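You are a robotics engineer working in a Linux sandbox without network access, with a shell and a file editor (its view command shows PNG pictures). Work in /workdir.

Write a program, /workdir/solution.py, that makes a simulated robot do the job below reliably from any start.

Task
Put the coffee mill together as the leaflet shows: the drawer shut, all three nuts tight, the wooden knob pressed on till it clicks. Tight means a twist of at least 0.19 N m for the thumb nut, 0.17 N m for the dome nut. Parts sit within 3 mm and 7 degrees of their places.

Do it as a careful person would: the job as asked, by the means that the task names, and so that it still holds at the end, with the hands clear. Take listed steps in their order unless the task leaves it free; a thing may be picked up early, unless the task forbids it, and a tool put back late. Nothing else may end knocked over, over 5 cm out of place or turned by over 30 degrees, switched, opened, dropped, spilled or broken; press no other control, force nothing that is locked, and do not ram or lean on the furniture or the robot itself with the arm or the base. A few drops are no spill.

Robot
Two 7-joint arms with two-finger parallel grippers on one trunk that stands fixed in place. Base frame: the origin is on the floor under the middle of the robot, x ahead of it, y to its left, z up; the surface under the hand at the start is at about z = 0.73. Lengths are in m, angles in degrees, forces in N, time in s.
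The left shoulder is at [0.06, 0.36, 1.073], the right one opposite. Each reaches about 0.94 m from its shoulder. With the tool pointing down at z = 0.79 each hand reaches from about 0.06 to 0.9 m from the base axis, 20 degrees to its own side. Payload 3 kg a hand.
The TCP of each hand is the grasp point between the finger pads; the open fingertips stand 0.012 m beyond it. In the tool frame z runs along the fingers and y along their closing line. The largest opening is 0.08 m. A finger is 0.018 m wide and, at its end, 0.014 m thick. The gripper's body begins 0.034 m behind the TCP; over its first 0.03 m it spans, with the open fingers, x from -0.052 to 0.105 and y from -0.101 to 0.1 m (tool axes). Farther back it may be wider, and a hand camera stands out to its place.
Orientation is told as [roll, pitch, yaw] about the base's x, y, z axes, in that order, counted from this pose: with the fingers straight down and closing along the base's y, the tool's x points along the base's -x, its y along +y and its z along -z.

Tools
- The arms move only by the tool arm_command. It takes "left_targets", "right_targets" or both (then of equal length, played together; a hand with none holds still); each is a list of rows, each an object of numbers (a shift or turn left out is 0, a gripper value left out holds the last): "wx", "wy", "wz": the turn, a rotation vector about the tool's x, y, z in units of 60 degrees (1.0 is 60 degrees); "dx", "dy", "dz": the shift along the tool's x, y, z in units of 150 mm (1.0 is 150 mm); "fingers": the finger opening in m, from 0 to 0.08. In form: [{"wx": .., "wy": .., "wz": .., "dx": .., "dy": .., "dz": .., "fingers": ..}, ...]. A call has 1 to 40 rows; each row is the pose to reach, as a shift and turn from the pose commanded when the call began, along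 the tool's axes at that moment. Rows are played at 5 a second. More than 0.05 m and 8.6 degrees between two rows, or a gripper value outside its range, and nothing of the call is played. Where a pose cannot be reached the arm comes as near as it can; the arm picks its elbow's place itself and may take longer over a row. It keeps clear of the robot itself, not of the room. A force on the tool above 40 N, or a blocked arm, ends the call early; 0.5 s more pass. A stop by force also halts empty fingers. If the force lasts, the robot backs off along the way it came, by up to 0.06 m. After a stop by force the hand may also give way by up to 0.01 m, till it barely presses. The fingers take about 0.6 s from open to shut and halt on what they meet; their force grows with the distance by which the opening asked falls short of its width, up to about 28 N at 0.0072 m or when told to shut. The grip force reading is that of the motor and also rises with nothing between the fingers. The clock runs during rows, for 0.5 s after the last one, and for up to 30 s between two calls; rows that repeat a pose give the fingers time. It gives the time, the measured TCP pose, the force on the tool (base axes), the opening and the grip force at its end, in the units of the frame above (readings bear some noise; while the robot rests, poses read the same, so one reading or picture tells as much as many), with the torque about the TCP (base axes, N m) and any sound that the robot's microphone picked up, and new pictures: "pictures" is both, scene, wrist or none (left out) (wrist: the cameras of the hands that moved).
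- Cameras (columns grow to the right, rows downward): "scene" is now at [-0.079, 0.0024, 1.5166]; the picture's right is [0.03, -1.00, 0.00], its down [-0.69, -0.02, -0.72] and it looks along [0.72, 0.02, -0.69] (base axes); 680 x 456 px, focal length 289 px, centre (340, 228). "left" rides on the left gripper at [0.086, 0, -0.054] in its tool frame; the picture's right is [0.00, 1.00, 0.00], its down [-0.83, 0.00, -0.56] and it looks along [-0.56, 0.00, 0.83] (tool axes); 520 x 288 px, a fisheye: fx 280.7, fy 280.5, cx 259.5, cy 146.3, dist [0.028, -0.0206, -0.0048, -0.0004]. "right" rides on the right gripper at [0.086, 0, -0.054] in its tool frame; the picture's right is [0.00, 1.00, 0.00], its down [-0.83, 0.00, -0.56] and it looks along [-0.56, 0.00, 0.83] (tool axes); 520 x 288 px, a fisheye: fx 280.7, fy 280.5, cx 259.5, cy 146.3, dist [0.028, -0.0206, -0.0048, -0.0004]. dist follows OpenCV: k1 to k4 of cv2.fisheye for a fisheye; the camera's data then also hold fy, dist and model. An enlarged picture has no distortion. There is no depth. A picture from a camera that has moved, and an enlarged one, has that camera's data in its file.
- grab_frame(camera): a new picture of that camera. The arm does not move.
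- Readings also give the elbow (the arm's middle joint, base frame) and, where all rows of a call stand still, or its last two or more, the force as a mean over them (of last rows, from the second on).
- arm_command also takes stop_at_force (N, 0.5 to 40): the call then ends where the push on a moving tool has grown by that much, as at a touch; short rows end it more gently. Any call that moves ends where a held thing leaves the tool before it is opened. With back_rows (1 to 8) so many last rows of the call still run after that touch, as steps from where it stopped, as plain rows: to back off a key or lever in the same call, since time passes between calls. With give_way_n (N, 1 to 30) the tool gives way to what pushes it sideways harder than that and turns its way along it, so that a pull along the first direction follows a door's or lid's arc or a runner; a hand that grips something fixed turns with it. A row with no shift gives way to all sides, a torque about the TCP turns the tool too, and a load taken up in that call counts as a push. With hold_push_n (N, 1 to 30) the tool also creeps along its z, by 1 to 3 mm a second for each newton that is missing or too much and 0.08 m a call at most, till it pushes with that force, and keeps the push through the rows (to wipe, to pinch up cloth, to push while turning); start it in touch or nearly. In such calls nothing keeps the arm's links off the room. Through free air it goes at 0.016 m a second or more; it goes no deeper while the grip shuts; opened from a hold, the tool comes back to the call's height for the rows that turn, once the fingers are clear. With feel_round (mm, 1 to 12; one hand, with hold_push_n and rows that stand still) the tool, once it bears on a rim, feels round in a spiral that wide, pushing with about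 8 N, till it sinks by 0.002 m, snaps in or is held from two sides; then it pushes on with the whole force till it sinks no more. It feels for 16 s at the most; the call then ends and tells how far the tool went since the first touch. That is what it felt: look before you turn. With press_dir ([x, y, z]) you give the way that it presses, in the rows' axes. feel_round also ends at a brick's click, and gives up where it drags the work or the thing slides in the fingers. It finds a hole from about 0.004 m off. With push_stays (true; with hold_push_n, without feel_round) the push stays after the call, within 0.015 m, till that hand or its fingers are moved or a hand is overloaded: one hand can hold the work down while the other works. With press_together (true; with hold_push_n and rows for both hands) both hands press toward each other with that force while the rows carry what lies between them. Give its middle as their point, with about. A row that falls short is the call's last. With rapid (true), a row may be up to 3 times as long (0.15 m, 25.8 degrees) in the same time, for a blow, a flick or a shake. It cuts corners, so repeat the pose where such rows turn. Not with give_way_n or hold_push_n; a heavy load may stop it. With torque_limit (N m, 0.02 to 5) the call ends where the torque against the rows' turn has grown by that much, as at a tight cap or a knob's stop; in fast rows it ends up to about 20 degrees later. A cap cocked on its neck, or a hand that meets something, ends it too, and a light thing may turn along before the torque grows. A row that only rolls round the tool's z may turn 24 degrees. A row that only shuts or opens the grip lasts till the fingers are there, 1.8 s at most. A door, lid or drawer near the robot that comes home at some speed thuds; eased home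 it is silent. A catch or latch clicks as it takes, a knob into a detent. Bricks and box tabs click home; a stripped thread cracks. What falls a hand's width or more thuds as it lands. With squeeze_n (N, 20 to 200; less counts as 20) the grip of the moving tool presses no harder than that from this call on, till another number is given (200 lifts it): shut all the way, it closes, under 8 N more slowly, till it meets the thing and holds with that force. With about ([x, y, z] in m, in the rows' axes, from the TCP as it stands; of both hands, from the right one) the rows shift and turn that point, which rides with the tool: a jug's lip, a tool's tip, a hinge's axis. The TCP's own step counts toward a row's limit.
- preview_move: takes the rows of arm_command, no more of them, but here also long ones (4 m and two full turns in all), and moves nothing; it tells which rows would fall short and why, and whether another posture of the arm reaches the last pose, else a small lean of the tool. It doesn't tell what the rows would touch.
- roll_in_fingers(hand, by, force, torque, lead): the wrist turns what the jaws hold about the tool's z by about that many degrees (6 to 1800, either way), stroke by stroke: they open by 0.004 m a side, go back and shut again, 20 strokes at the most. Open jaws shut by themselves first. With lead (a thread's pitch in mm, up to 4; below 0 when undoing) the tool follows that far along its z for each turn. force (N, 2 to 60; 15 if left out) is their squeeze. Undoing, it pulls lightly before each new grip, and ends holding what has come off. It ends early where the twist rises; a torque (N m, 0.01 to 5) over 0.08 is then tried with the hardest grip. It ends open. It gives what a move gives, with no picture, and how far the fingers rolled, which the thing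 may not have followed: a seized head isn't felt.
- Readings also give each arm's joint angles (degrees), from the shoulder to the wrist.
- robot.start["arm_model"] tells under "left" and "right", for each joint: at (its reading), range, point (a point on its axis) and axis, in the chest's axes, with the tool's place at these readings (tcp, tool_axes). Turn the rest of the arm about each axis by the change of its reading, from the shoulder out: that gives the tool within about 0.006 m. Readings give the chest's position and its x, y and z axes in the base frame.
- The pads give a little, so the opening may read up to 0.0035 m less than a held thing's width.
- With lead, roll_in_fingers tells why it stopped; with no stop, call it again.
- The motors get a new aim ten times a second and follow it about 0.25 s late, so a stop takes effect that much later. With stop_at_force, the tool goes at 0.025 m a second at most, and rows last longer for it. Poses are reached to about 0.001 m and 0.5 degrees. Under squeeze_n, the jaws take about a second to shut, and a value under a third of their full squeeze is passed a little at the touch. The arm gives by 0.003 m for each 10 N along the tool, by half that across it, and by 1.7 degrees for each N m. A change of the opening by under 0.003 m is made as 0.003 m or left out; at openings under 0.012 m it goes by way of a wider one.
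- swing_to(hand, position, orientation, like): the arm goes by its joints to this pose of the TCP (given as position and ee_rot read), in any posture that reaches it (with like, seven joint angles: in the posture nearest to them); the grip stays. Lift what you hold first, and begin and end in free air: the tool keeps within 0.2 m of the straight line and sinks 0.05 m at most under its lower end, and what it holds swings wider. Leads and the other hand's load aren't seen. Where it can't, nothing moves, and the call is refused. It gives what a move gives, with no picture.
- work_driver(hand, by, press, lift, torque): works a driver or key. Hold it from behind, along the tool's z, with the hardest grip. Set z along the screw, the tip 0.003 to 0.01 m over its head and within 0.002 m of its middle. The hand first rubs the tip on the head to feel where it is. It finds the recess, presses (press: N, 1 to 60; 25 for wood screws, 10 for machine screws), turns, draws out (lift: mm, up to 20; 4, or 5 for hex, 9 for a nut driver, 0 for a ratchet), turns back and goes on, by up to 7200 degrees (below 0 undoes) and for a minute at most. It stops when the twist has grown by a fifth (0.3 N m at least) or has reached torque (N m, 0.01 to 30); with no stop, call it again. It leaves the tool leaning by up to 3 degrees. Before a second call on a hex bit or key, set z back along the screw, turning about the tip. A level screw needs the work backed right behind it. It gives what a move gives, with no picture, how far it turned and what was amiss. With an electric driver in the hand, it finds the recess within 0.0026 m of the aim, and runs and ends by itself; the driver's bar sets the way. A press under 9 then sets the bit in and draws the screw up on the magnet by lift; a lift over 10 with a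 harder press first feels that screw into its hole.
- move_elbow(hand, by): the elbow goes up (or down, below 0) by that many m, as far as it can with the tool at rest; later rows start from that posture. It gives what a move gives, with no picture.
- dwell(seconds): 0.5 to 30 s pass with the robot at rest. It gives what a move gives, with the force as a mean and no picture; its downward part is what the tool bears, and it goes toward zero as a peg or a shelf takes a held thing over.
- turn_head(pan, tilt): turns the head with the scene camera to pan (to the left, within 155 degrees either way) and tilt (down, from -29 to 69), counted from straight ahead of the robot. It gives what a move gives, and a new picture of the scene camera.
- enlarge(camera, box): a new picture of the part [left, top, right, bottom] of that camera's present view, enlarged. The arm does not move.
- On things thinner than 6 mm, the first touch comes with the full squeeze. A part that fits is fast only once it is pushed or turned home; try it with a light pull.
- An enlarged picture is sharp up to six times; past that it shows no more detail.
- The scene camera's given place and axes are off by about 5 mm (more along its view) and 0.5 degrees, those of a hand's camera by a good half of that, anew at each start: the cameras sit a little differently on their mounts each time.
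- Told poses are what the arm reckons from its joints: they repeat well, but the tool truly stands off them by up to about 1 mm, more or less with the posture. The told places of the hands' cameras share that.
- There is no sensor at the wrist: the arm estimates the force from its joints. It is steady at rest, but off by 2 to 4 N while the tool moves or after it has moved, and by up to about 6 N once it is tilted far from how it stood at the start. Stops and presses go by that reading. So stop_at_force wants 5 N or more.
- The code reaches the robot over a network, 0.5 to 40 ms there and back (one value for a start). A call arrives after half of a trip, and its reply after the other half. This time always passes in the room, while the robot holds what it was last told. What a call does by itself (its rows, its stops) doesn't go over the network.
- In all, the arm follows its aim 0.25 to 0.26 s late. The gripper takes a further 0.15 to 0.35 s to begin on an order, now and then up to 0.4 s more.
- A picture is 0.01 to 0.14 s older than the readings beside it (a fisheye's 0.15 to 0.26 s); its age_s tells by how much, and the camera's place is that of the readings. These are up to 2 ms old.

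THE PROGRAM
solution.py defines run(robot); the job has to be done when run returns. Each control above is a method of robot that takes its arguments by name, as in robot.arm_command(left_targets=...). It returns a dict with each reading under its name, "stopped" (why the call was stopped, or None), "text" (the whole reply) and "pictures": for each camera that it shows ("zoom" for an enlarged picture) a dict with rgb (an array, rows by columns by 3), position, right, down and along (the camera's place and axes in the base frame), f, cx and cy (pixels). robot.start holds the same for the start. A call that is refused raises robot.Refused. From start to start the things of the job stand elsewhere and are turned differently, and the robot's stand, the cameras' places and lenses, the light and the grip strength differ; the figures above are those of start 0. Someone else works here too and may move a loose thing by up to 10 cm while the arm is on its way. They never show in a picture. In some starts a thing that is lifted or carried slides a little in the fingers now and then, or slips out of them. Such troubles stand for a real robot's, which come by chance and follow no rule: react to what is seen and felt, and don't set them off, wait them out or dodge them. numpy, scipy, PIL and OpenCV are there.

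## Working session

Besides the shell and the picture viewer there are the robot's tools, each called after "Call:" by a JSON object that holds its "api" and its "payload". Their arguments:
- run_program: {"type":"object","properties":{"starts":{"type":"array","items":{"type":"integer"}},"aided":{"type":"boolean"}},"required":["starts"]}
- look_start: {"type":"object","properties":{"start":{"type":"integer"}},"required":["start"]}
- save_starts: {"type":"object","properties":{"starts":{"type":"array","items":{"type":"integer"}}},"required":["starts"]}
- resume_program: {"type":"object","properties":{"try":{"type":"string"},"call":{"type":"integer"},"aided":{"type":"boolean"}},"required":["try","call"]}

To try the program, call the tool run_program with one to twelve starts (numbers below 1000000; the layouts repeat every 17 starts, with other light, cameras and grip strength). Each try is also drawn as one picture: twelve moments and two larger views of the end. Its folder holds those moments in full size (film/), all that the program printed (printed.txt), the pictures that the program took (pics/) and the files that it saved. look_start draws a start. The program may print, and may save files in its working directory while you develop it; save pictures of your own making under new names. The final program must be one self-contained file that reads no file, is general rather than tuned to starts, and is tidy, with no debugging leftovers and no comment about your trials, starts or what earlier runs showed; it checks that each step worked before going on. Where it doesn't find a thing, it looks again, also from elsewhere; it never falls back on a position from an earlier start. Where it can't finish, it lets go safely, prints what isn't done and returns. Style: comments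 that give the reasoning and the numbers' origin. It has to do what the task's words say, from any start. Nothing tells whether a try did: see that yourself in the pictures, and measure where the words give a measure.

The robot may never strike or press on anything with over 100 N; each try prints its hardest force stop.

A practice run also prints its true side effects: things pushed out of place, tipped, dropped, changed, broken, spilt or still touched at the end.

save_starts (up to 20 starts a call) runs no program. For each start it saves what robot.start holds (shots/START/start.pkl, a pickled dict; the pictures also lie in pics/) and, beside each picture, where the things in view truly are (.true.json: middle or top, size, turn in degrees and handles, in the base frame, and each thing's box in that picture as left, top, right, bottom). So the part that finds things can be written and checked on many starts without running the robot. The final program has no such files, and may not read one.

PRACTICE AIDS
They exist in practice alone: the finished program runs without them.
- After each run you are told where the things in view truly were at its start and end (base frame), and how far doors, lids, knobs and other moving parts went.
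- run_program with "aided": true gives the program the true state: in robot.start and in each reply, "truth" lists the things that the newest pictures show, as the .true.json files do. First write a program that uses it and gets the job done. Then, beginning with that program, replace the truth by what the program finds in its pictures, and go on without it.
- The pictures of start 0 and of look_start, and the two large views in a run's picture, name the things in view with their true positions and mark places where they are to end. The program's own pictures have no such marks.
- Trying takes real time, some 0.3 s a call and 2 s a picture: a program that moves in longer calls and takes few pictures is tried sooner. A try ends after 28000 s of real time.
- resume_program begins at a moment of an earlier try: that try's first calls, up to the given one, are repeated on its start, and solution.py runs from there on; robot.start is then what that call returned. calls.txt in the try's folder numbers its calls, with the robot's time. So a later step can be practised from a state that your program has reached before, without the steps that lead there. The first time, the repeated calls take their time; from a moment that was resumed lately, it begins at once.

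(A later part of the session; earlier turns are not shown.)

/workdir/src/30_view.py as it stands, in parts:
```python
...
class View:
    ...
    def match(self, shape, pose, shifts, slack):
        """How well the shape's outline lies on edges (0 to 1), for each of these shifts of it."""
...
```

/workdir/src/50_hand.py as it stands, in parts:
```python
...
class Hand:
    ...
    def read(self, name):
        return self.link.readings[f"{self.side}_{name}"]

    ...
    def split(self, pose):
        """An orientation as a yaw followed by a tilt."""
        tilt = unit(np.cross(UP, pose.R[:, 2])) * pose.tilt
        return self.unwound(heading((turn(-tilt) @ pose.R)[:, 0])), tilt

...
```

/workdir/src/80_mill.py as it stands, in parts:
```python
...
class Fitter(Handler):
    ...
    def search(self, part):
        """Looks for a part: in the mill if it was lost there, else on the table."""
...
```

```bash
cd /workdir; cat > dev/nuts.py <<'E'
import sys,re
for run in sys.argv[1:]:
    txt=open(f'/workdir/runs/{run}/printed.txt').read()
    for k in (7,8,13):
        m=re.search(rf'^#{k} .*?(?=^#{k+1} |\Z)',txt,re.S|re.M)
        if not m: continue
        out=[]; cz=None
        for l in m.group().split('\n'):
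            if 'Trying again' in l: out.append('RETRY')
            f=re.match(r'  fit\[\d+\] (\w+) \(([-\d.]+),([-\d.]+),([-\d.]+)',l)
            if f and f.group(1)=='case': cz=float(f.group(4))
            if f and f.group(1) in('thumb','dome') and float(f.group(4))>800 and l.count(',')<8: out.append(f"{float(f.group(4))-(820 if k<13 else 896.5):.1f}")
            if 'lowered' in l: out.append(f"[cz{cz-730:.1f} low{float(l.split(':')[1].split()[0]):.1f}]")
            if l.startswith('  roll'): out.append('R' if 'None' in l else 'T'+l.split()[1].split('.')[0])
            g=re.search(r'gauge .* gap 3.*nut (-?\d+) z ([\d.]+) case ([-\d.]+)',l)
            if g and out and out[-1][0] in 'RT' and out[-1]!='RETRY': out[-1]+=f'({g.group(1)})' if out[-1][0]=='T' else ''
        g=re.findall(r'case ([-\d.]+)',' '.join(x for x in m.group().split('\n') if 'gauge' in x))
        print(run[4:],k,f'cz{cz-730:.1f}',re.sub(r'(R )+R',lambda m:f"R*{m.group().count('R')}",' '.join(out)),'case',g[:1],g[-1:])
E
python3 dev/nuts.py $(ls runs | grep "^047")
```

```text
start17 7 cz-0.9 [cz-0.6 low0.1] 5.4 4.6 3.4 2.6 1.9 0.3 R*6 T36(-67)(-74) R T31(-74)(-75) R*5 T36(-82)(-83) 0.1 case ['0.0'] ['-2.0']
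start17 8 cz-0.8 [cz-0.3 low0.0] 6.0 5.3 4.5 3.4 2.4 1.3 1.2 0.9 R*5 T43(102)(96) T37(96)(94) R*2 T16(92)(89) -0.3 case ['-2.0'] ['-5.0']
start17 13 cz-1.0 [cz-0.7 low-0.4] 4.5 4.5 4.4 3.8 3.1 1.9 1.1 0.7 R*8 T43(-165)(159) -0.6 0.2 case ['-5.0'] ['-5.0']
start18 7 cz-0.9 [cz-1.2 low0.3] 5.5 4.4 3.8 2.4 1.5 1.1 0.5 R*6 T18(-43)(-52) T2(-52)(-53) T1(-53)(-55) 0.1 case ['-1.0'] ['-1.0']
start18 8 cz-1.0 [cz-0.8 low0.4] 5.8 5.8 4.9 3.6 3.2 2.3 1.0 0.6 0.9 1.8 1.4 1.3 3.9 RETRY RETRY RETRY RETRY RETRY RETRY RETRY case [] []
start22 7 cz-0.8 [cz-0.9 low0.7] 5.7 4.4 3.6 2.5 1.1 1.5 0.7 R*5 T61(-81)(-89) R T47(-90)(-92) 0.3 case ['0.0'] ['-2.0']
start22 8 cz-0.7 [cz-0.8 low0.5] 6.0 6.1 5.5 5.2 3.8 3.0 2.0 2.0 2.0 2.3 2.8 2.1 2.6 2.2 RETRY -0.1 R*2 T16(77)(76) R*2 T16(75)(74) T16(74)(71) 0.3 case ['-3.0'] ['-6.0']
start22 13 cz-1.1 [cz-1.0 low-0.1] 4.4 4.4 4.7 3.7 3.0 2.3 1.3 1.0 0.8 R*8 T28(-158)(-172) -0.7 -0.1 case ['-6.0'] ['-6.0']
start23 7 cz0.4 [cz0.0 low-0.0] 5.6 5.1 4.0 3.0 2.2 R*11 T16(-65)(-77) 0.4 case ['-1.0'] ['-3.0']
start23 8 cz-0.4 [cz-0.4 low-0.1] 6.2 5.1 4.0 3.1 1.9 1.6 1.5 R*6 T15(95)(80) T15(80)(74) 0.5 case ['-3.0'] ['-8.0']
start23 13 cz-0.4 [cz-0.6 low-0.4] 4.6 4.6 4.6 3.9 3.1 2.4 1.3 R*12 T45(-145)(-146) -0.6 0.4 case ['-8.0'] ['-12.0']
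start27 7 cz-0.3 [cz-0.6 low0.7] 5.9 4.8 3.8 2.6 1.4 1.1 1.1 R*16 0.3 case ['0.0'] ['-4.0']
start27 8 cz-0.9 [cz-0.8 low0.3] 5.8 5.6 4.3 3.6 2.7 1.5 1.0 0.8 R*6 T36(75)(69) 0.3 case ['-5.0'] ['-7.0']
start27 13 cz-1.0 [cz-1.0 low-0.4] 4.5 4.6 4.4 3.2 2.9 2.2 1.7 1.0 1.0 0.7 R*4 T43(157)(125) T18(126)(96) T12(98)(85) -0.4 0.0 case ['-7.0'] ['-7.0']
start31 7 cz-1.1 [cz-0.2 low0.6] 6.3 4.9 4.1 3.1 2.1 1.3 R*5 T42(-44)(-72) RETRY 0.0 R T2(-73)(-74) R T2(-75)(-77) T31(-77)(-88) 0.6 case ['0.0'] ['-28.0']
start31 8 cz-1.0 [cz-0.5 low0.5] 6.1 4.8 3.9 2.8 1.7 0.9 R*4 T41(91)(79) T41(79)(78) T41(77)(76) -0.3 case ['-28.0'] ['-29.0']Traceback (most recent call last):
  File "/workdir/dev/nuts.py", line 13, in <module>
    if 'lowered' in l: out.append(f"[cz{cz-730:.1f} low{float(l.split(':')[1].split()[0]):.1f}]")
                                        ~~^~~~
TypeError: unsupported operand type(s) for -: 'NoneType' and 'int'
```

```bash
cd /workdir; wc -l src/*.py; cat src/80_mill.py
```

```text
     6 src/00_head.py
   246 src/10_geom.py
    75 src/20_parts.py
   121 src/30_view.py
    88 src/40_fit.py
   132 src/45_find.py
   232 src/50_hand.py
   319 src/60_bench.py
   290 src/70_handling.py
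   210 src/80_mill.py
   352 src/85_steps.py
    19 src/90_run.py
  2090 total


# ------------------------------------------------------------ work on the mill
# Heights are in mm over the case's foot, as measured on the parts and on the finished mill.

CASE_TOP, RING_SEAT, RING_TOP, CONE_SEAT, HOPPER_SEAT, NUT_SEAT, STUD_TIP = 85, 69, 93, 63, 85, 90, 101
BRIDGE_TOP, BUSH_SEAT, SETTING_SEAT, COLLAR_SEAT, CRANK_SEAT, DOME_SEAT = 132, 127, 140, 148, 158.5, 166.5
SHOULDER, SQUARE_TOP, SPINDLE_TIP = 159, 166.3, 177  # of the spindle
DRAWER_SEAT = (-65, 0, 10)
NUT_OPENING = 31 * MM  # the nuts are 24 mm across
PITCH = 1 * MM
TIGHT = 0.23  # N m: a fifth more than the task asks
PROOF = 0.3  # N m on the crank, whose reading scatters by 0.05


def hanging(home):
    """The crank's poses on the spindle. Till the dome nut is tight, it droops over the collar's edge by 11 degrees."""
    return [home @ upright([0, 0, 0], yaw) @ Pose().swung([droop, 0, 0], np.array([0, -9 * MM, 0]))
            for yaw, droop in grid(np.arange(-50, 51, 2.5), [0, 4, 8, 11.5])]


class Fitter(Handler):
    def seat(self, x, y, z, yaw=0):
        return self.bench.case.pose @ upright(np.array([x, y, z]) * MM, yaw)

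    def on_spindle(self, z):
        return self.bench.cone_burr.pose.at(UP * (z - CONE_SEAT) * MM)

    def before_drawer(self, x, z):
        """A hand's pose in front of the case, leaning so that only the fingertips come near it."""
        return self.seat(x, 0, z) @ stance([0, 0, 0], 0, 25)

    def find_case(self, hand):
        case = self.bench.case
        self.measure(hand, case, self.both_sides(hand, case.pose.p, TABLE + 0.15, -30 * hand.outward))

    def sights_in_mill(self, hand, part, stations, focus):
        """Measures the case from these stations. Gives the views of it, and close ones of a part in it."""
        wide, close = [], []
        for station in stations:
            wide += self.sights(hand, self.bench.case, [station], WIDE)
            close.append(self.sight(hand, part, focus=focus))
        self.refit(self.bench.case, wide)
        return wide, close

    def find_spindle(self, hand, yaw=30):
        """Measures the case, the hopper and the spindle's upper end, which all have play. Gives the close views."""
        cone, tip = self.bench.cone_burr, self.on_spindle(SPINDLE_TIP)
        stations = self.both_sides(hand, tip, tip[2] + 30 * MM, yaw)
        wide, close = self.sights_in_mill(hand, cone, stations, (tip - 15 * MM * UP, 25 * MM))
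        if not self.bench.bush.base:
            self.refit(self.bench.hopper, wide, reach=1)
        cone.pose = upright(self.seat(0, 0, CONE_SEAT).p, cone.pose.yaw)
        self.refit(cone, close, reach=2)
        return close

    def find_in_mill(self, hand, part, reach=6):
        """Where a part is that may have stopped up to `reach` mm short of its goal; None if it is not there."""
        bench, shape = self.bench, part.shape
        out = -bench.case.pose.R[:, 0] if part is bench.drawer else UP
        middle = (bench.case.pose @ part.goal).at(shape.middle) + out * reach / 2 * MM
        if part is bench.drawer:
            stations = self.abreast(hand, self.before_drawer(-150, 130), 60 * MM)
        else:
            least = middle[2] + shape.high[2] - shape.middle[2] + (30 + reach / 2) * MM
            stations = self.both_sides(hand, middle, least, -30 * hand.outward)
        _, views = self.sights_in_mill(hand, part, stations, (middle, shape.radius + reach / 2 * MM))
        guesses, tilt = (hanging(self.seat(0, 0, CRANK_SEAT)), 2) if part is bench.crank else ([bench.case.pose @ part.goal], 0)
        fit = best_fit(views, shape, guesses, np.outer(np.arange(-7, reach + 1) * MM, out), (2, 2, 2, tilt, tilt, 2))
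        return fit.pose if fit.sure else None

    def inspect(self, hand, part):
        """Looks whether a part in the mill sits where it was put; if in doubt, from two more sides."""
        fit = fit_shape([self.sight(hand, part)], part.shape, part.pose, (1, 1, 3, 0, 0, 1), 2.5)
        if not fit.sure or np.linalg.norm(fit.pose.p - part.pose.p) > SEATED:
            pose = self.find_in_mill(hand, part)
            if not pose or np.linalg.norm(pose.p - part.pose.p) > SEATED:
                raise Astray(part)

    def facing(self, hand, yaw, *points):
        """The poses of the held round part at these points, with the hand at this yaw."""
        return [upright(point, yaw + hand.held.yaw) for point in points]

    def put(self, hand, part, locate, way):
        """Fetches a part and lowers it along `way()`, which rests on what `locate(hand)` measures.

        The mill is measured while the hand is still empty and sees more of it.
        """
        case, grip = self.bench.case, self.grip_for(part, hand)
        self.use(hand)
        locate(hand)
        self.take(part, grip)
        part.goal = case.pose.inverse() @ way()[-1]
        self.bench.travel(hand, hand.bearing(way()[0], 17), rest=LOOK_REST)
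        if not self.unmoved(hand, case):
            self.find_case(hand)
            self.bench.travel(hand, hand.bearing(way()[0], 17), rest=LOOK_REST)
        if not (self.check_load(hand) and (self.lower(hand, *way()) or self.peck(hand, way()[-1]))):
            raise Trouble(f"the {part.name} did not go in as it was held")

    def install(self, hand, part, locate, way):
        """Puts a part on and lets it go; if it is on already, only measures the mill anew."""
        if part.base:
            self.use(hand)
            locate(hand)
        else:
            self.put(hand, part, locate, way)
            self.let_go(hand)
            part.base, part.place = self.bench.case, part.goal

    def strokes(self, hand, count):
        """Shuts, turns a quarter clockwise, opens and turns back, so many times: thrice as fast as the arm's own roll."""
        poses = [hand.aim @ upright([0, 0, 0], -angle) for angle in np.linspace(0, 90, 5)]
        rows = hand.rows(poses[:1], 0.0) + hand.rows(poses[1:]) + hand.rows(poses[-1:], NUT_OPENING) + hand.rows(poses[-2::-1])
        if self.link.call("arm_command", **{hand.side + "_targets": rows * count})["stopped"]:
            hand.aim = hand.pose
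            raise Trouble("the hand was stopped while it turned a nut")

    def run_down(self, hand, nut, seat):
        """Runs a nut down its thread till it is close over its seat. Gives the height that is left.

        seat: the hand's pose on the seated nut, at the yaw at which strokes begin.
        """
        hold = nut.holds[0]
        foot = upright(seat.p - hold.point)
        height = nut.pose.p[2] - foot.p[2]
        self.bench.travel(hand, seat.raised(height + 20 * MM), fingers=NUT_OPENING)
        for _ in range(14):
            hand.go(seat.raised(height), stride=5 * MM, rest=LOOK_REST, fingers=NUT_OPENING)
            fit = best_fit([self.sight(hand, nut)], nut.shape, [foot], np.outer(np.arange(-1, 10, 0.5) * MM, UP),
                           (0.2, 0.2, 2, 0, 0, 0), 1)
            if fit.sure:
                height = max(0, fit.pose.p[2] - foot.p[2])
            nut.pose = foot.raised(height)
            hand.set_fingers(0.0, 1)
            if abs(hand.gap - hold.width) > 4 * MM:
                raise Astray(nut)
            # The camera tells the nut's height to 1 mm. Plain strokes on a seated nut would turn the whole mill.
            count = min(4, int(4 * (height - 1.7 * MM) / PITCH))
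            if count < 1:
                return height
            hand.go(hand.aim.raised(-1 * MM))  # a push of 3 N makes the thread take
            self.strokes(hand, count)
            height -= count * PITCH / 4
        raise Trouble(f"the {nut.name} does not take its thread")

    def wrench(self, hand, gauge):
        """Turns a nut on with the hardest grip till the gauge has risen by 1. Tells whether it did.

        Past its seat a nut takes 0.02 N m a degree, so the steps begin small. They grow, as slick pads creep in slow ones.
        """
        hand.set_fingers(0.0, 6)
        start, zero = hand.aim, gauge()
        for angle in np.cumsum([4, 6, 9, 13, 18]):
            hand.go(start @ upright([0, 0, 0], -angle), rest=LOOK_REST)
            risen = gauge() - zero
            if not risen <= 1:
                break
        return risen > 1

    def screw_down(self, hand, nut, foot, yaw, gauge):
        """Screws a nut down onto the point `foot` and tightens it, with strokes that begin at this yaw.

        The arm's own roll feels the seat, but its reading drifts by 0.15 N m and slick pads slip unfelt. So the twist
        is proved on the work, by `gauge()`: a reading that rises by 1 under a twist that is surely enough.
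        """
        seat = stance(foot + nut.holds[0].point, yaw)
        height, felt, proved = self.run_down(hand, nut, seat), 0, False

        def turn_back():
            point = seat.p + max(0, height) * UP
            hand.go(stance(point, hand.aim.yaw), fingers=NUT_OPENING, rest=3)
            hand.go(stance(point, yaw), rest=LOOK_REST)
            reading = gauge()
            if np.isnan(reading):
                raise Astray(self.bench.case)
            return reading

        zero = turn_back()
        while not proved and felt < 3 and height > -2 * MM:
            reply = self.link.call("roll_in_fingers", hand=hand.side, by=80, force=15, torque=TIGHT)
            felt = felt + 1 if "torque asked for" in (reply["stopped"] or "") else 0
            hand.aim, height = hand.pose, height - PITCH * 80 / 360
            reading = turn_back()
            if reading - zero <= 1 and (felt or height < -1 * MM):
                proved = self.wrench(hand, gauge)
                reading = turn_back()
            proved, zero = proved or reading - zero > 1, reading
        nut.pose = upright([*nut.pose.p[:2], foot[2]])
        hand.go(hand.aim.raised(30 * MM), stride=10 * MM, rest=LOOK_REST)
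        if not proved and felt < 3:
            print(f"The {nut.name} was turned till the fingers slipped, but its twist could not be measured.")

    def search(self, part):
        """Looks for a part: in the mill if it was lost there, else on the table."""
        case, hand = self.bench.case, self.empty_hands()[0]
        if part.done and part.base:  # what has been fitted goes where the case goes
            part = case
        part.lost, part.doubtful = True, False
        if part.goal and flat(part.pose.p - (case.pose @ part.goal).p) < 60 * MM:
            part.pose = case.pose @ part.goal
            self.use(hand)
            pose = self.find_in_mill(hand, part, 60)
            if pose:  # one that has stuck higher up is taken again from there
                part.rest_on(case if pose.p[2] - part.pose.p[2] < 3 * MM else None, pose)
                part.lost = False
                return
        if part.pose:
            part.rest_on(None, upright([*part.pose.p[:2], TABLE], part.pose.yaw))
        self.survey(part.pose and part.pose.p)
```

```bash
cd /workdir; cat src/85_steps.py src/90_run.py
```

```text
# --------------------------------------------------------- the leaflet's steps

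ARM_TOP, PIN_TOP = 8.3, 26.3  # mm over the crank's underside


class Job(Fitter):
    def get_ready(self):
        """Finds the parts, and how the two cameras sit on the hands."""
        bench = self.bench
        plans = self.survey()
        for hand, part in (self.left, bench.drawer), (self.right, bench.ring_burr):
            if part.lost:
                raise Astray(part)
            if hand.eye is hand.told_eye:
                self.use(hand)
                mount = self.calibrate(hand, part)
                for plan in plans[hand]:
                    plan.remount(mount)
        bench.confirm(sum(plans.values(), []), 6)
        if any(part.lost for part in bench.parts):
            self.survey()

    def place_case(self):
        bench, case, drawer = self.bench, self.bench.case, self.bench.drawer
        if not drawer.held:
            for part in case, drawer:
                if part.lost:
                    raise Astray(part)
            bench.site = bench.site or bench.choose_site(self.hands)
            for part in bench.standing(case, drawer):
                if bench.in_the_way(part, bench.site, self.hands):
                    self.relay(part, self.hands)
            # There is seldom room to put the drawer aside, so the left hand keeps it meanwhile.
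            self.take(drawer, self.grip_for(drawer, self.left))
        self.carry_case()

    def carry_case(self):
        bench, case = self.bench, self.bench.case
        if case.lost:
            raise Astray(case)
        if flat(case.pose.p - bench.site.p) > 12 * MM or abs(case.pose.yaw) > 5:
            grips = find_grips(self.right, case, case.pose, bench.things(case), fitting=False)
            if not grips:
                raise Trouble("the case is out of reach")
            self.take(case, grips[0])
            self.set_down(self.right, bench.site)

    def insert_drawer(self):
        """The drawer has 0.6 mm of play a side, so it goes in with its left corner first."""
        case, drawer, hand = self.bench.case, self.bench.drawer, self.left

        def corner(x, y, yaw=0, z=12.5):  # the hand's pose that puts that corner here, 2.5 mm off the floor
            return hand.bearing(self.seat(x, y, z, yaw) @ Pose([-114.1 * MM, -54.35 * MM, 0]))

        def check_grip():  # the pads cover 12 mm of its wall, and it is to go out over the table's edge
            hand.go(rest=LOOK_REST)
            firm = self.check_load(hand) and hand.held.at(hand.grip.hold.point)[2] > -5 * MM
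            if not firm and self.spot_for(hand):
                self.put_back(hand)
                raise Trouble("the drawer has slid in the fingers")

        if not drawer.held:
            self.take(drawer, self.grip_for(drawer, hand))
        drawer.goal = Pose(np.array(DRAWER_SEAT) * MM)
        self.carry_case()  # it may have been moved since
        self.use(hand)
        check_grip()
        self.measure(hand, case, [corner(54, 54, z=142), corner(4, 54, z=122)])
        self.bench.travel(hand, corner(-90, 52, -4))
        check_grip()
        hand.go(corner(-69, 52, -4), stride=8 * MM, rest=1)
        for way in (-60.8, 52, -4), (-60.3, 56.2, -4), (-58, 56, -0.5), (-40, 54.35):
            hand.go(corner(*way), stride=3 * MM, stop_at_force=8)
        # The case slides at 3 N, less than the arm can feel, so the camera tells whether the drawer caught.
        hand.go(rest=LOOK_REST)
        view, spread = hand.look(self.seat(-65, 0, 50).p, 0.09), (2, 2, 0.5, 0, 0, 2)
        stayed = fit_shape([view], CASE, case.pose, spread, 3)
        pushed = best_fit([view], CASE, [self.seat(0, 0, 0, yaw) for yaw in range(-10, 11, 2)],
                          grid(np.arange(13, 28), np.arange(-4, 5), [0]) * MM @ case.pose.R.T, spread)
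        caught = pushed.support[0] > stayed.support[0] + 0.2 and flat(pushed.pose.p - case.pose.p) > 10 * MM
        if caught or stayed.support[0] < 0.3:
            hand.go(corner(-90, 54.35), stride=8 * MM)
            raise Astray(case)
        hand.go(corner(4, 54.35), stride=5 * MM, stop_at_force=8)
        hand.go(corner(4, 54.35, z=10))
        drawer.rest_on(case, hand.unload().pose)
        hand.set_fingers(hand.grip.hold.opening, 4)
        hand.go(hand.aim @ Pose(40 * MM * UP))

    def shut_drawer(self):
        """Pushes the drawer home by its knob, which stands 24.5 mm before its origin."""
        case, drawer, hand = self.bench.case, self.bench.drawer, self.left
        if not drawer.base:
            self.insert_drawer()
        self.use(hand)
        for _ in range(3):
            pose = self.find_in_mill(hand, drawer, 60)
            if not pose:
                raise Astray(drawer)
            drawer.pose = pose
            x = drawer.place.p[0] / MM
            if x > DRAWER_SEAT[0] - 1.5:
                return
            self.bench.travel(hand, self.before_drawer(x - 50, 78), fingers=0.0)
            hand.go(self.before_drawer(x - 50, 38), rest=2)
            hand.go(self.before_drawer(-102, 38), stride=5 * MM, stop_at_force=8)
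            hand.go(self.before_drawer(-130, 38), self.before_drawer(-130, 130), fingers=WIDE)
            drawer.place = drawer.goal
        raise Trouble("the drawer does not shut")

    def sharpen_eyes(self):
        """The case is larger and plainer than the parts that the cameras were first set by."""
        for hand in self.hands:
            self.use(hand)
            self.calibrate(hand, self.bench.case)

    def fit_burr(self, part, *heights):
        hand = self.right
        self.install(hand, part, self.find_case, lambda: self.facing(hand, 30, *(self.seat(0, 0, z).p for z in heights)))
        self.inspect(hand, part)

    def fit_hopper(self):
        hand, hopper = self.left, self.bench.hopper

        def locate(hand):
            over = self.seat(0, 0, HOPPER_SEAT + 160, 45) @ stance([0, 0, 0], 0, hopper.leans[0])
            self.measure(hand, self.bench.case, self.abreast(hand, over, 70 * MM))

        def way():  # the ears fit either way round
            yaw = min((45, 225), key=lambda yaw: abs(wrap(hand.bearing(self.seat(0, 0, 0, yaw)).yaw)))
            # It ends at the left of its play on the studs, as the crank's weight will tip the spindle to the right.
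            return [self.seat(0, y, z, yaw) for y, z in ((0, SPINDLE_TIP), (0, STUD_TIP), (0.6, HOPPER_SEAT))]

        self.install(hand, hopper, locate, way)
        hand.go(hand.aim.raised(30 * MM), rest=LOOK_REST)
        self.inspect(hand, hopper)

    def fit_thumb_nut(self, nut, stud, turner):
        """The nuts stand on the left, so the left hand sets both on; only the right one can turn the far one."""
        case = self.bench.case
        # The strokes swing the hand 45 degrees either way from facing the spindle, clear of the hopper.
        yaw = case.pose.yaw + heading(-np.array(stud)) + 45

        def locate(hand):
            tip = self.seat(*stud, STUD_TIP).p
            self.measure(hand, case, self.both_sides(hand, tip, TABLE + 0.15, yaw), reach=3, focus=(tip, 0.04))

        def way():  # it drops 5 mm over the stud, and the thread takes it the last 6
            return self.facing(self.left, yaw, *(self.seat(*stud, z).p for z in (STUD_TIP, NUT_SEAT + 6)))

        def gauge():  # at 0.35 N m the whole mill follows the nut; the camera tells its turn to 0.5 degrees
            guesses = [case.pose.swung(-angle * UP, self.seat(*stud, 0).p) for angle in range(0, 81, 2)]
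            fit = best_fit([self.sight(turner, case)], CASE, guesses, np.zeros((1, 3)), (1, 1, 0, 0, 0, 2))
            if not fit.sure:
                return np.nan
            case.pose = fit.pose
            return -case.pose.yaw / 1.5

        if not nut.base:
            self.install(self.left, nut, locate, way)
        self.use(turner)
        locate(turner)
        self.screw_down(turner, nut, self.seat(*stud, NUT_SEAT).p, yaw, gauge)
        self.inspect(turner, nut)

    def fit_on_spindle(self, part, z):
        hand, hopper = self.right, self.bench.hopper

        def way():
            points = [self.on_spindle(height) for height in (SPINDLE_TIP, SHOULDER, z)]
            if z < BRIDGE_TOP:  # the bush draws the spindle along into the hopper's bore
                points[2:] = [hopper.pose.at(UP * (height - HOPPER_SEAT) * MM) for height in (BRIDGE_TOP, z)]
            return self.facing(hand, 30, *points)

        self.install(hand, part, self.find_spindle, way)
        self.inspect(hand, part)

    def on_pin(self, z):
        """A point of the crank's pin, z mm over the crank's underside."""
        return self.bench.crank.pose.at(np.array([0, -CRANK_THROW, z]) * MM)

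    def find_crank(self, hand):
        """Measures the crank, and its pin from close by."""
        crank, pin = self.bench.crank, self.on_pin(ARM_TOP)
        level = self.hover(hand, pin, self.seat(0, 0, CRANK_SEAT + PIN_TOP + 30).p[2])
        stations = [stance([*pin[:2], level], crank.pose.yaw + yaw) for yaw in (150, 30)]
        wide, close = self.sights_in_mill(hand, crank, stations, (pin, 28 * MM))
        fit = best_fit(wide, CRANK, hanging(self.seat(0, 0, CRANK_SEAT)), grid([-2, 0, 2], [-2, 0, 2], [0]) * MM, (2,) * 6)
        fit = fit_shape(wide + close, CRANK, fit.pose, (2,) * 6, 2)
        if not fit.sure or np.linalg.norm(fit.pose.p - self.seat(0, 0, CRANK_SEAT + 1).p) > 4 * MM:
            raise Astray(crank)
        crank.pose = fit.pose

    def fit_crank(self):
        """The crank goes on whichever way the spindle's square happens to face, and is then turned to the right."""
        case, cone, crank, hand = self.bench.case, self.bench.cone_burr, self.bench.crank, self.right

        def locate(hand):
            views, spread = self.find_spindle(hand, case.pose.yaw + 90), (0.3, 0.3, 0.5, 0, 0, 20)
            fits = [fit_shape(views, SQUARE, upright(cone.pose.p, yaw), spread, 0.8) for yaw in range(0, 90, 10)]
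            cone.pose = fit_shape(views, SQUARE, max(fits, key=lambda fit: sum(fit.support)).pose, spread, 0.8).pose

        def way():
            yaw = case.pose.yaw + wrap(cone.pose.yaw - case.pose.yaw, 90)
            return [upright(self.on_spindle(z), yaw) for z in (SPINDLE_TIP, SQUARE_TOP, CRANK_SEAT)]

        if not crank.base:
            self.put(hand, crank, locate, way)
            home = self.seat(0, 0, CRANK_SEAT)
            hand.go(*[hand.aim.swung(UP * angle, home.p) for angle in np.linspace(0, wrap(home.yaw - hand.load.yaw), 16)])
            self.let_go(hand)
            crank.rest_on(case, crank.pose)
        self.use(hand)
        self.find_crank(hand)

    def fit_dome_nut(self):
        """The spindle turns freely, so the right hand stops the crank while the left one turns the nut.

        It does not grip it: held a degree askew, the crank would stall the nut short of its seat.
        """
        bench, nut, crank, left, right = self.bench, self.bench.dome_nut, self.bench.crank, self.left, self.right

        def gauge():  # the twist reaches the resting right hand as a push across the crank
            push = -np.dot(right.read("mean force"), crank.pose.R[:, 0])
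            return push * CRANK_THROW * MM / PROOF if left.gap < NUT_OPENING - 3 * MM else 0.0

        def astride(yaw, x):  # leaning far out leaves the left hand room; the pads span the crank's droop
            return self.seat(0, 0, CRANK_SEAT, yaw) @ stance(np.array([x, 4 - CRANK_THROW, -2]) * MM, 90, 60)

        if not nut.base:  # it drops over the spindle's tip, and the thread takes it the last 5 mm
            self.install(right, nut, self.find_spindle,
                         lambda: self.facing(right, 30, self.on_spindle(SPINDLE_TIP), self.on_spindle(DOME_SEAT + 5)))
        self.use(right)
        self.find_crank(right)
        bench.travel(right, astride(crank.place.yaw, 0) @ Pose(40 * MM * UP), fingers=30 * MM)
        try:
            if not right.go(astride(crank.place.yaw, 0), stride=5 * MM, stop_at_force=10):
                raise Trouble("the right hand did not get astride the crank")
            right.go(*[astride(yaw, 9) for yaw in np.linspace(crank.place.yaw, 0, 10)], rest=2)
            crank.pose = self.seat(0, 0, CRANK_SEAT)
            yaw = crank.pose.yaw - 45
            self.measure(left, nut, [stance(nut.pose.p + 0.05 * UP, yaw - back) for back in (90, 0)], WIDE, reach=3, rise=3)
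            self.screw_down(left, nut, np.array([*nut.pose.p[:2], self.seat(0, 0, DOME_SEAT).p[2]]), yaw, gauge)
        finally:
            right.go(right.aim @ Pose([0, 4 * MM, 0]), right.aim @ Pose([0, 4 * MM, 50 * MM]), stride=10 * MM)
        bench.travel(left, stance(nut.pose.p + [-0.03, 0.2, 0.09], -90))
        self.use(right)
        self.find_crank(right)
        if crank.pose.tilt > 4:
            raise Trouble("the dome nut does not hold the crank level")
        nut.pose = upright(crank.pose.at(ARM_TOP * MM * UP))
        self.inspect(right, nut)

    def fit_knob(self):
        bench, knob, hand = self.bench, self.bench.knob, self.right
        yaw = bench.crank.pose.yaw + 90
        if not knob.base:  # it slides on freely till close over the crank's arm
            self.link.sounds = ""
            self.put(hand, knob, self.find_crank, lambda: self.facing(hand, yaw, self.on_pin(PIN_TOP), self.on_pin(ARM_TOP + 4)))
            knob.rest_on(bench.case, hand.load)
        elif "snap" not in self.link.sounds:
            self.use(hand)
            self.find_crank(hand)
            knob.pose = upright(self.on_pin(ARM_TOP + 1), yaw)
            self.take(knob, Grip(hand, knob.holds[0], Pose(knob.holds[0].point)), lift=0)
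        if hand.part:
            self.press_knob()
        self.use(hand)
        self.find_crank(hand)
        knob.pose = upright(self.on_pin(ARM_TOP))
        knob.goal = knob.place
        self.inspect(hand, knob)

    def press_knob(self):
        left, right = self.left, self.right
        # The pin stands 19 mm out over the case's foot, so the left hand keeps the mill from tipping.
        rest = self.seat(0, 58, CASE_TOP + 15) @ stance([0, 0, 0], -90, 35)
        start = right.aim
        try:
            self.bench.travel(left, rest.raised(15 * MM), fingers=0.0)
            left.go(rest.raised(-2 * MM), stride=3 * MM, stop_at_force=8)
            for force in range(6, 31, 4):  # a push fit takes 5 to 25 N
                if "snap" not in self.link.sounds:
                    right.go(rest=8, hold_push_n=force)
            right.go(start.raised(right.aim.p[2] - start.p[2]), stride=2 * MM, rest=1)  # the crank turns under the push
        finally:
            if right.part:
                self.let_go(right)
            left.go(left.aim.raised(45 * MM), stride=10 * MM)
        self.bench.knob.pose = upright(self.on_pin(ARM_TOP))
        if "snap" not in self.link.sounds:
            raise Trouble("the knob did not click")

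    def steps(self):
        """(what it does, the part that it finishes, how, with what)"""
        bench, (near, far) = self.bench, self.bench.thumb_nuts
        return [("finding the parts", None, self.get_ready),
                ("setting up the case", bench.case, self.place_case),
                ("shutting the drawer in the case", bench.drawer, self.shut_drawer),
                ("checking the cameras", None, self.sharpen_eyes),
                ("fitting the ring burr", bench.ring_burr, self.fit_burr, bench.ring_burr, CASE_TOP + 1, RING_SEAT),
                ("fitting the cone burr", bench.cone_burr, self.fit_burr, bench.cone_burr, RING_TOP + 1, RING_SEAT + 2, CONE_SEAT),
                ("fitting the hopper", bench.hopper, self.fit_hopper),
                ("tightening the near thumb nut", near, self.fit_thumb_nut, near, STUDS["near"], self.left),
                ("tightening the far thumb nut", far, self.fit_thumb_nut, far, STUDS["far"], self.right),
                ("fitting the brass bush", bench.bush, self.fit_on_spindle, bench.bush, BUSH_SEAT),
                ("fitting the setting ring", bench.setting_ring, self.fit_on_spindle, bench.setting_ring, SETTING_SEAT),
                ("fitting the steel collar", bench.collar, self.fit_on_spindle, bench.collar, COLLAR_SEAT),
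                ("fitting the crank", bench.crank, self.fit_crank),
                ("tightening the dome nut", bench.dome_nut, self.fit_dome_nut),
                ("pressing the knob on", bench.knob, self.fit_knob),
                ("checking that the drawer is still shut", None, self.shut_drawer)]

    def lift_hands(self):
        for hand in self.hands:
            if not hand.part:
                hand.set_fingers(max(hand.gap, NUT_OPENING), 3)
            hand.go(hand.aim.raised(30 * MM), stride=10 * MM)
            if not hand.reaches(hand.pose, FULL_STRETCH):  # a straight arm follows no rows but those that bend it
                hand.go(hand.pose.shifted(40 * MM * unit(hand.shoulder - hand.wrist(hand.pose))))

    def recover(self, trouble):
        """Sets down what the hands hold, except the drawer, and looks for a part that has gone astray."""
        self.lift_hands()
        for hand in self.hands:
            if hand.part not in (None, self.bench.drawer):
                self.put_back(hand)
        if isinstance(trouble, Astray):
            self.search(trouble.part)

    def attempt(self, step, *arguments):
        """Does a step, up to eight times over."""
        trouble = None
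        for _ in range(8):
            try:
                if trouble:
                    print(f"Trying again: {trouble}.")
                    self.recover(trouble)
                return step(*arguments)
            except Trouble as error:
                trouble = error
        raise trouble

    def withdraw(self):
        """Sets down what the hands still hold, and takes them clear of the work."""
        for hand in self.hands:
            if hand.part:
                self.put_back(hand)
        for hand in self.hands:
            self.bench.park(hand)


def run(robot):
    job = Job(robot)
    steps = job.steps()
    try:
        while steps:
            _, part, *step = steps[0]
            job.attempt(*step)
            steps.pop(0)
            if part:
                part.done = True
        print("The coffee mill is put together.")
    except Trouble as trouble:
        print(f"Giving up: {trouble}. Not done: {'; '.join(step[0] for step in steps)}.")
    try:
        job.attempt(job.withdraw)
    except Trouble as trouble:
        print(f"The hands are not clear: {trouble}.")
```

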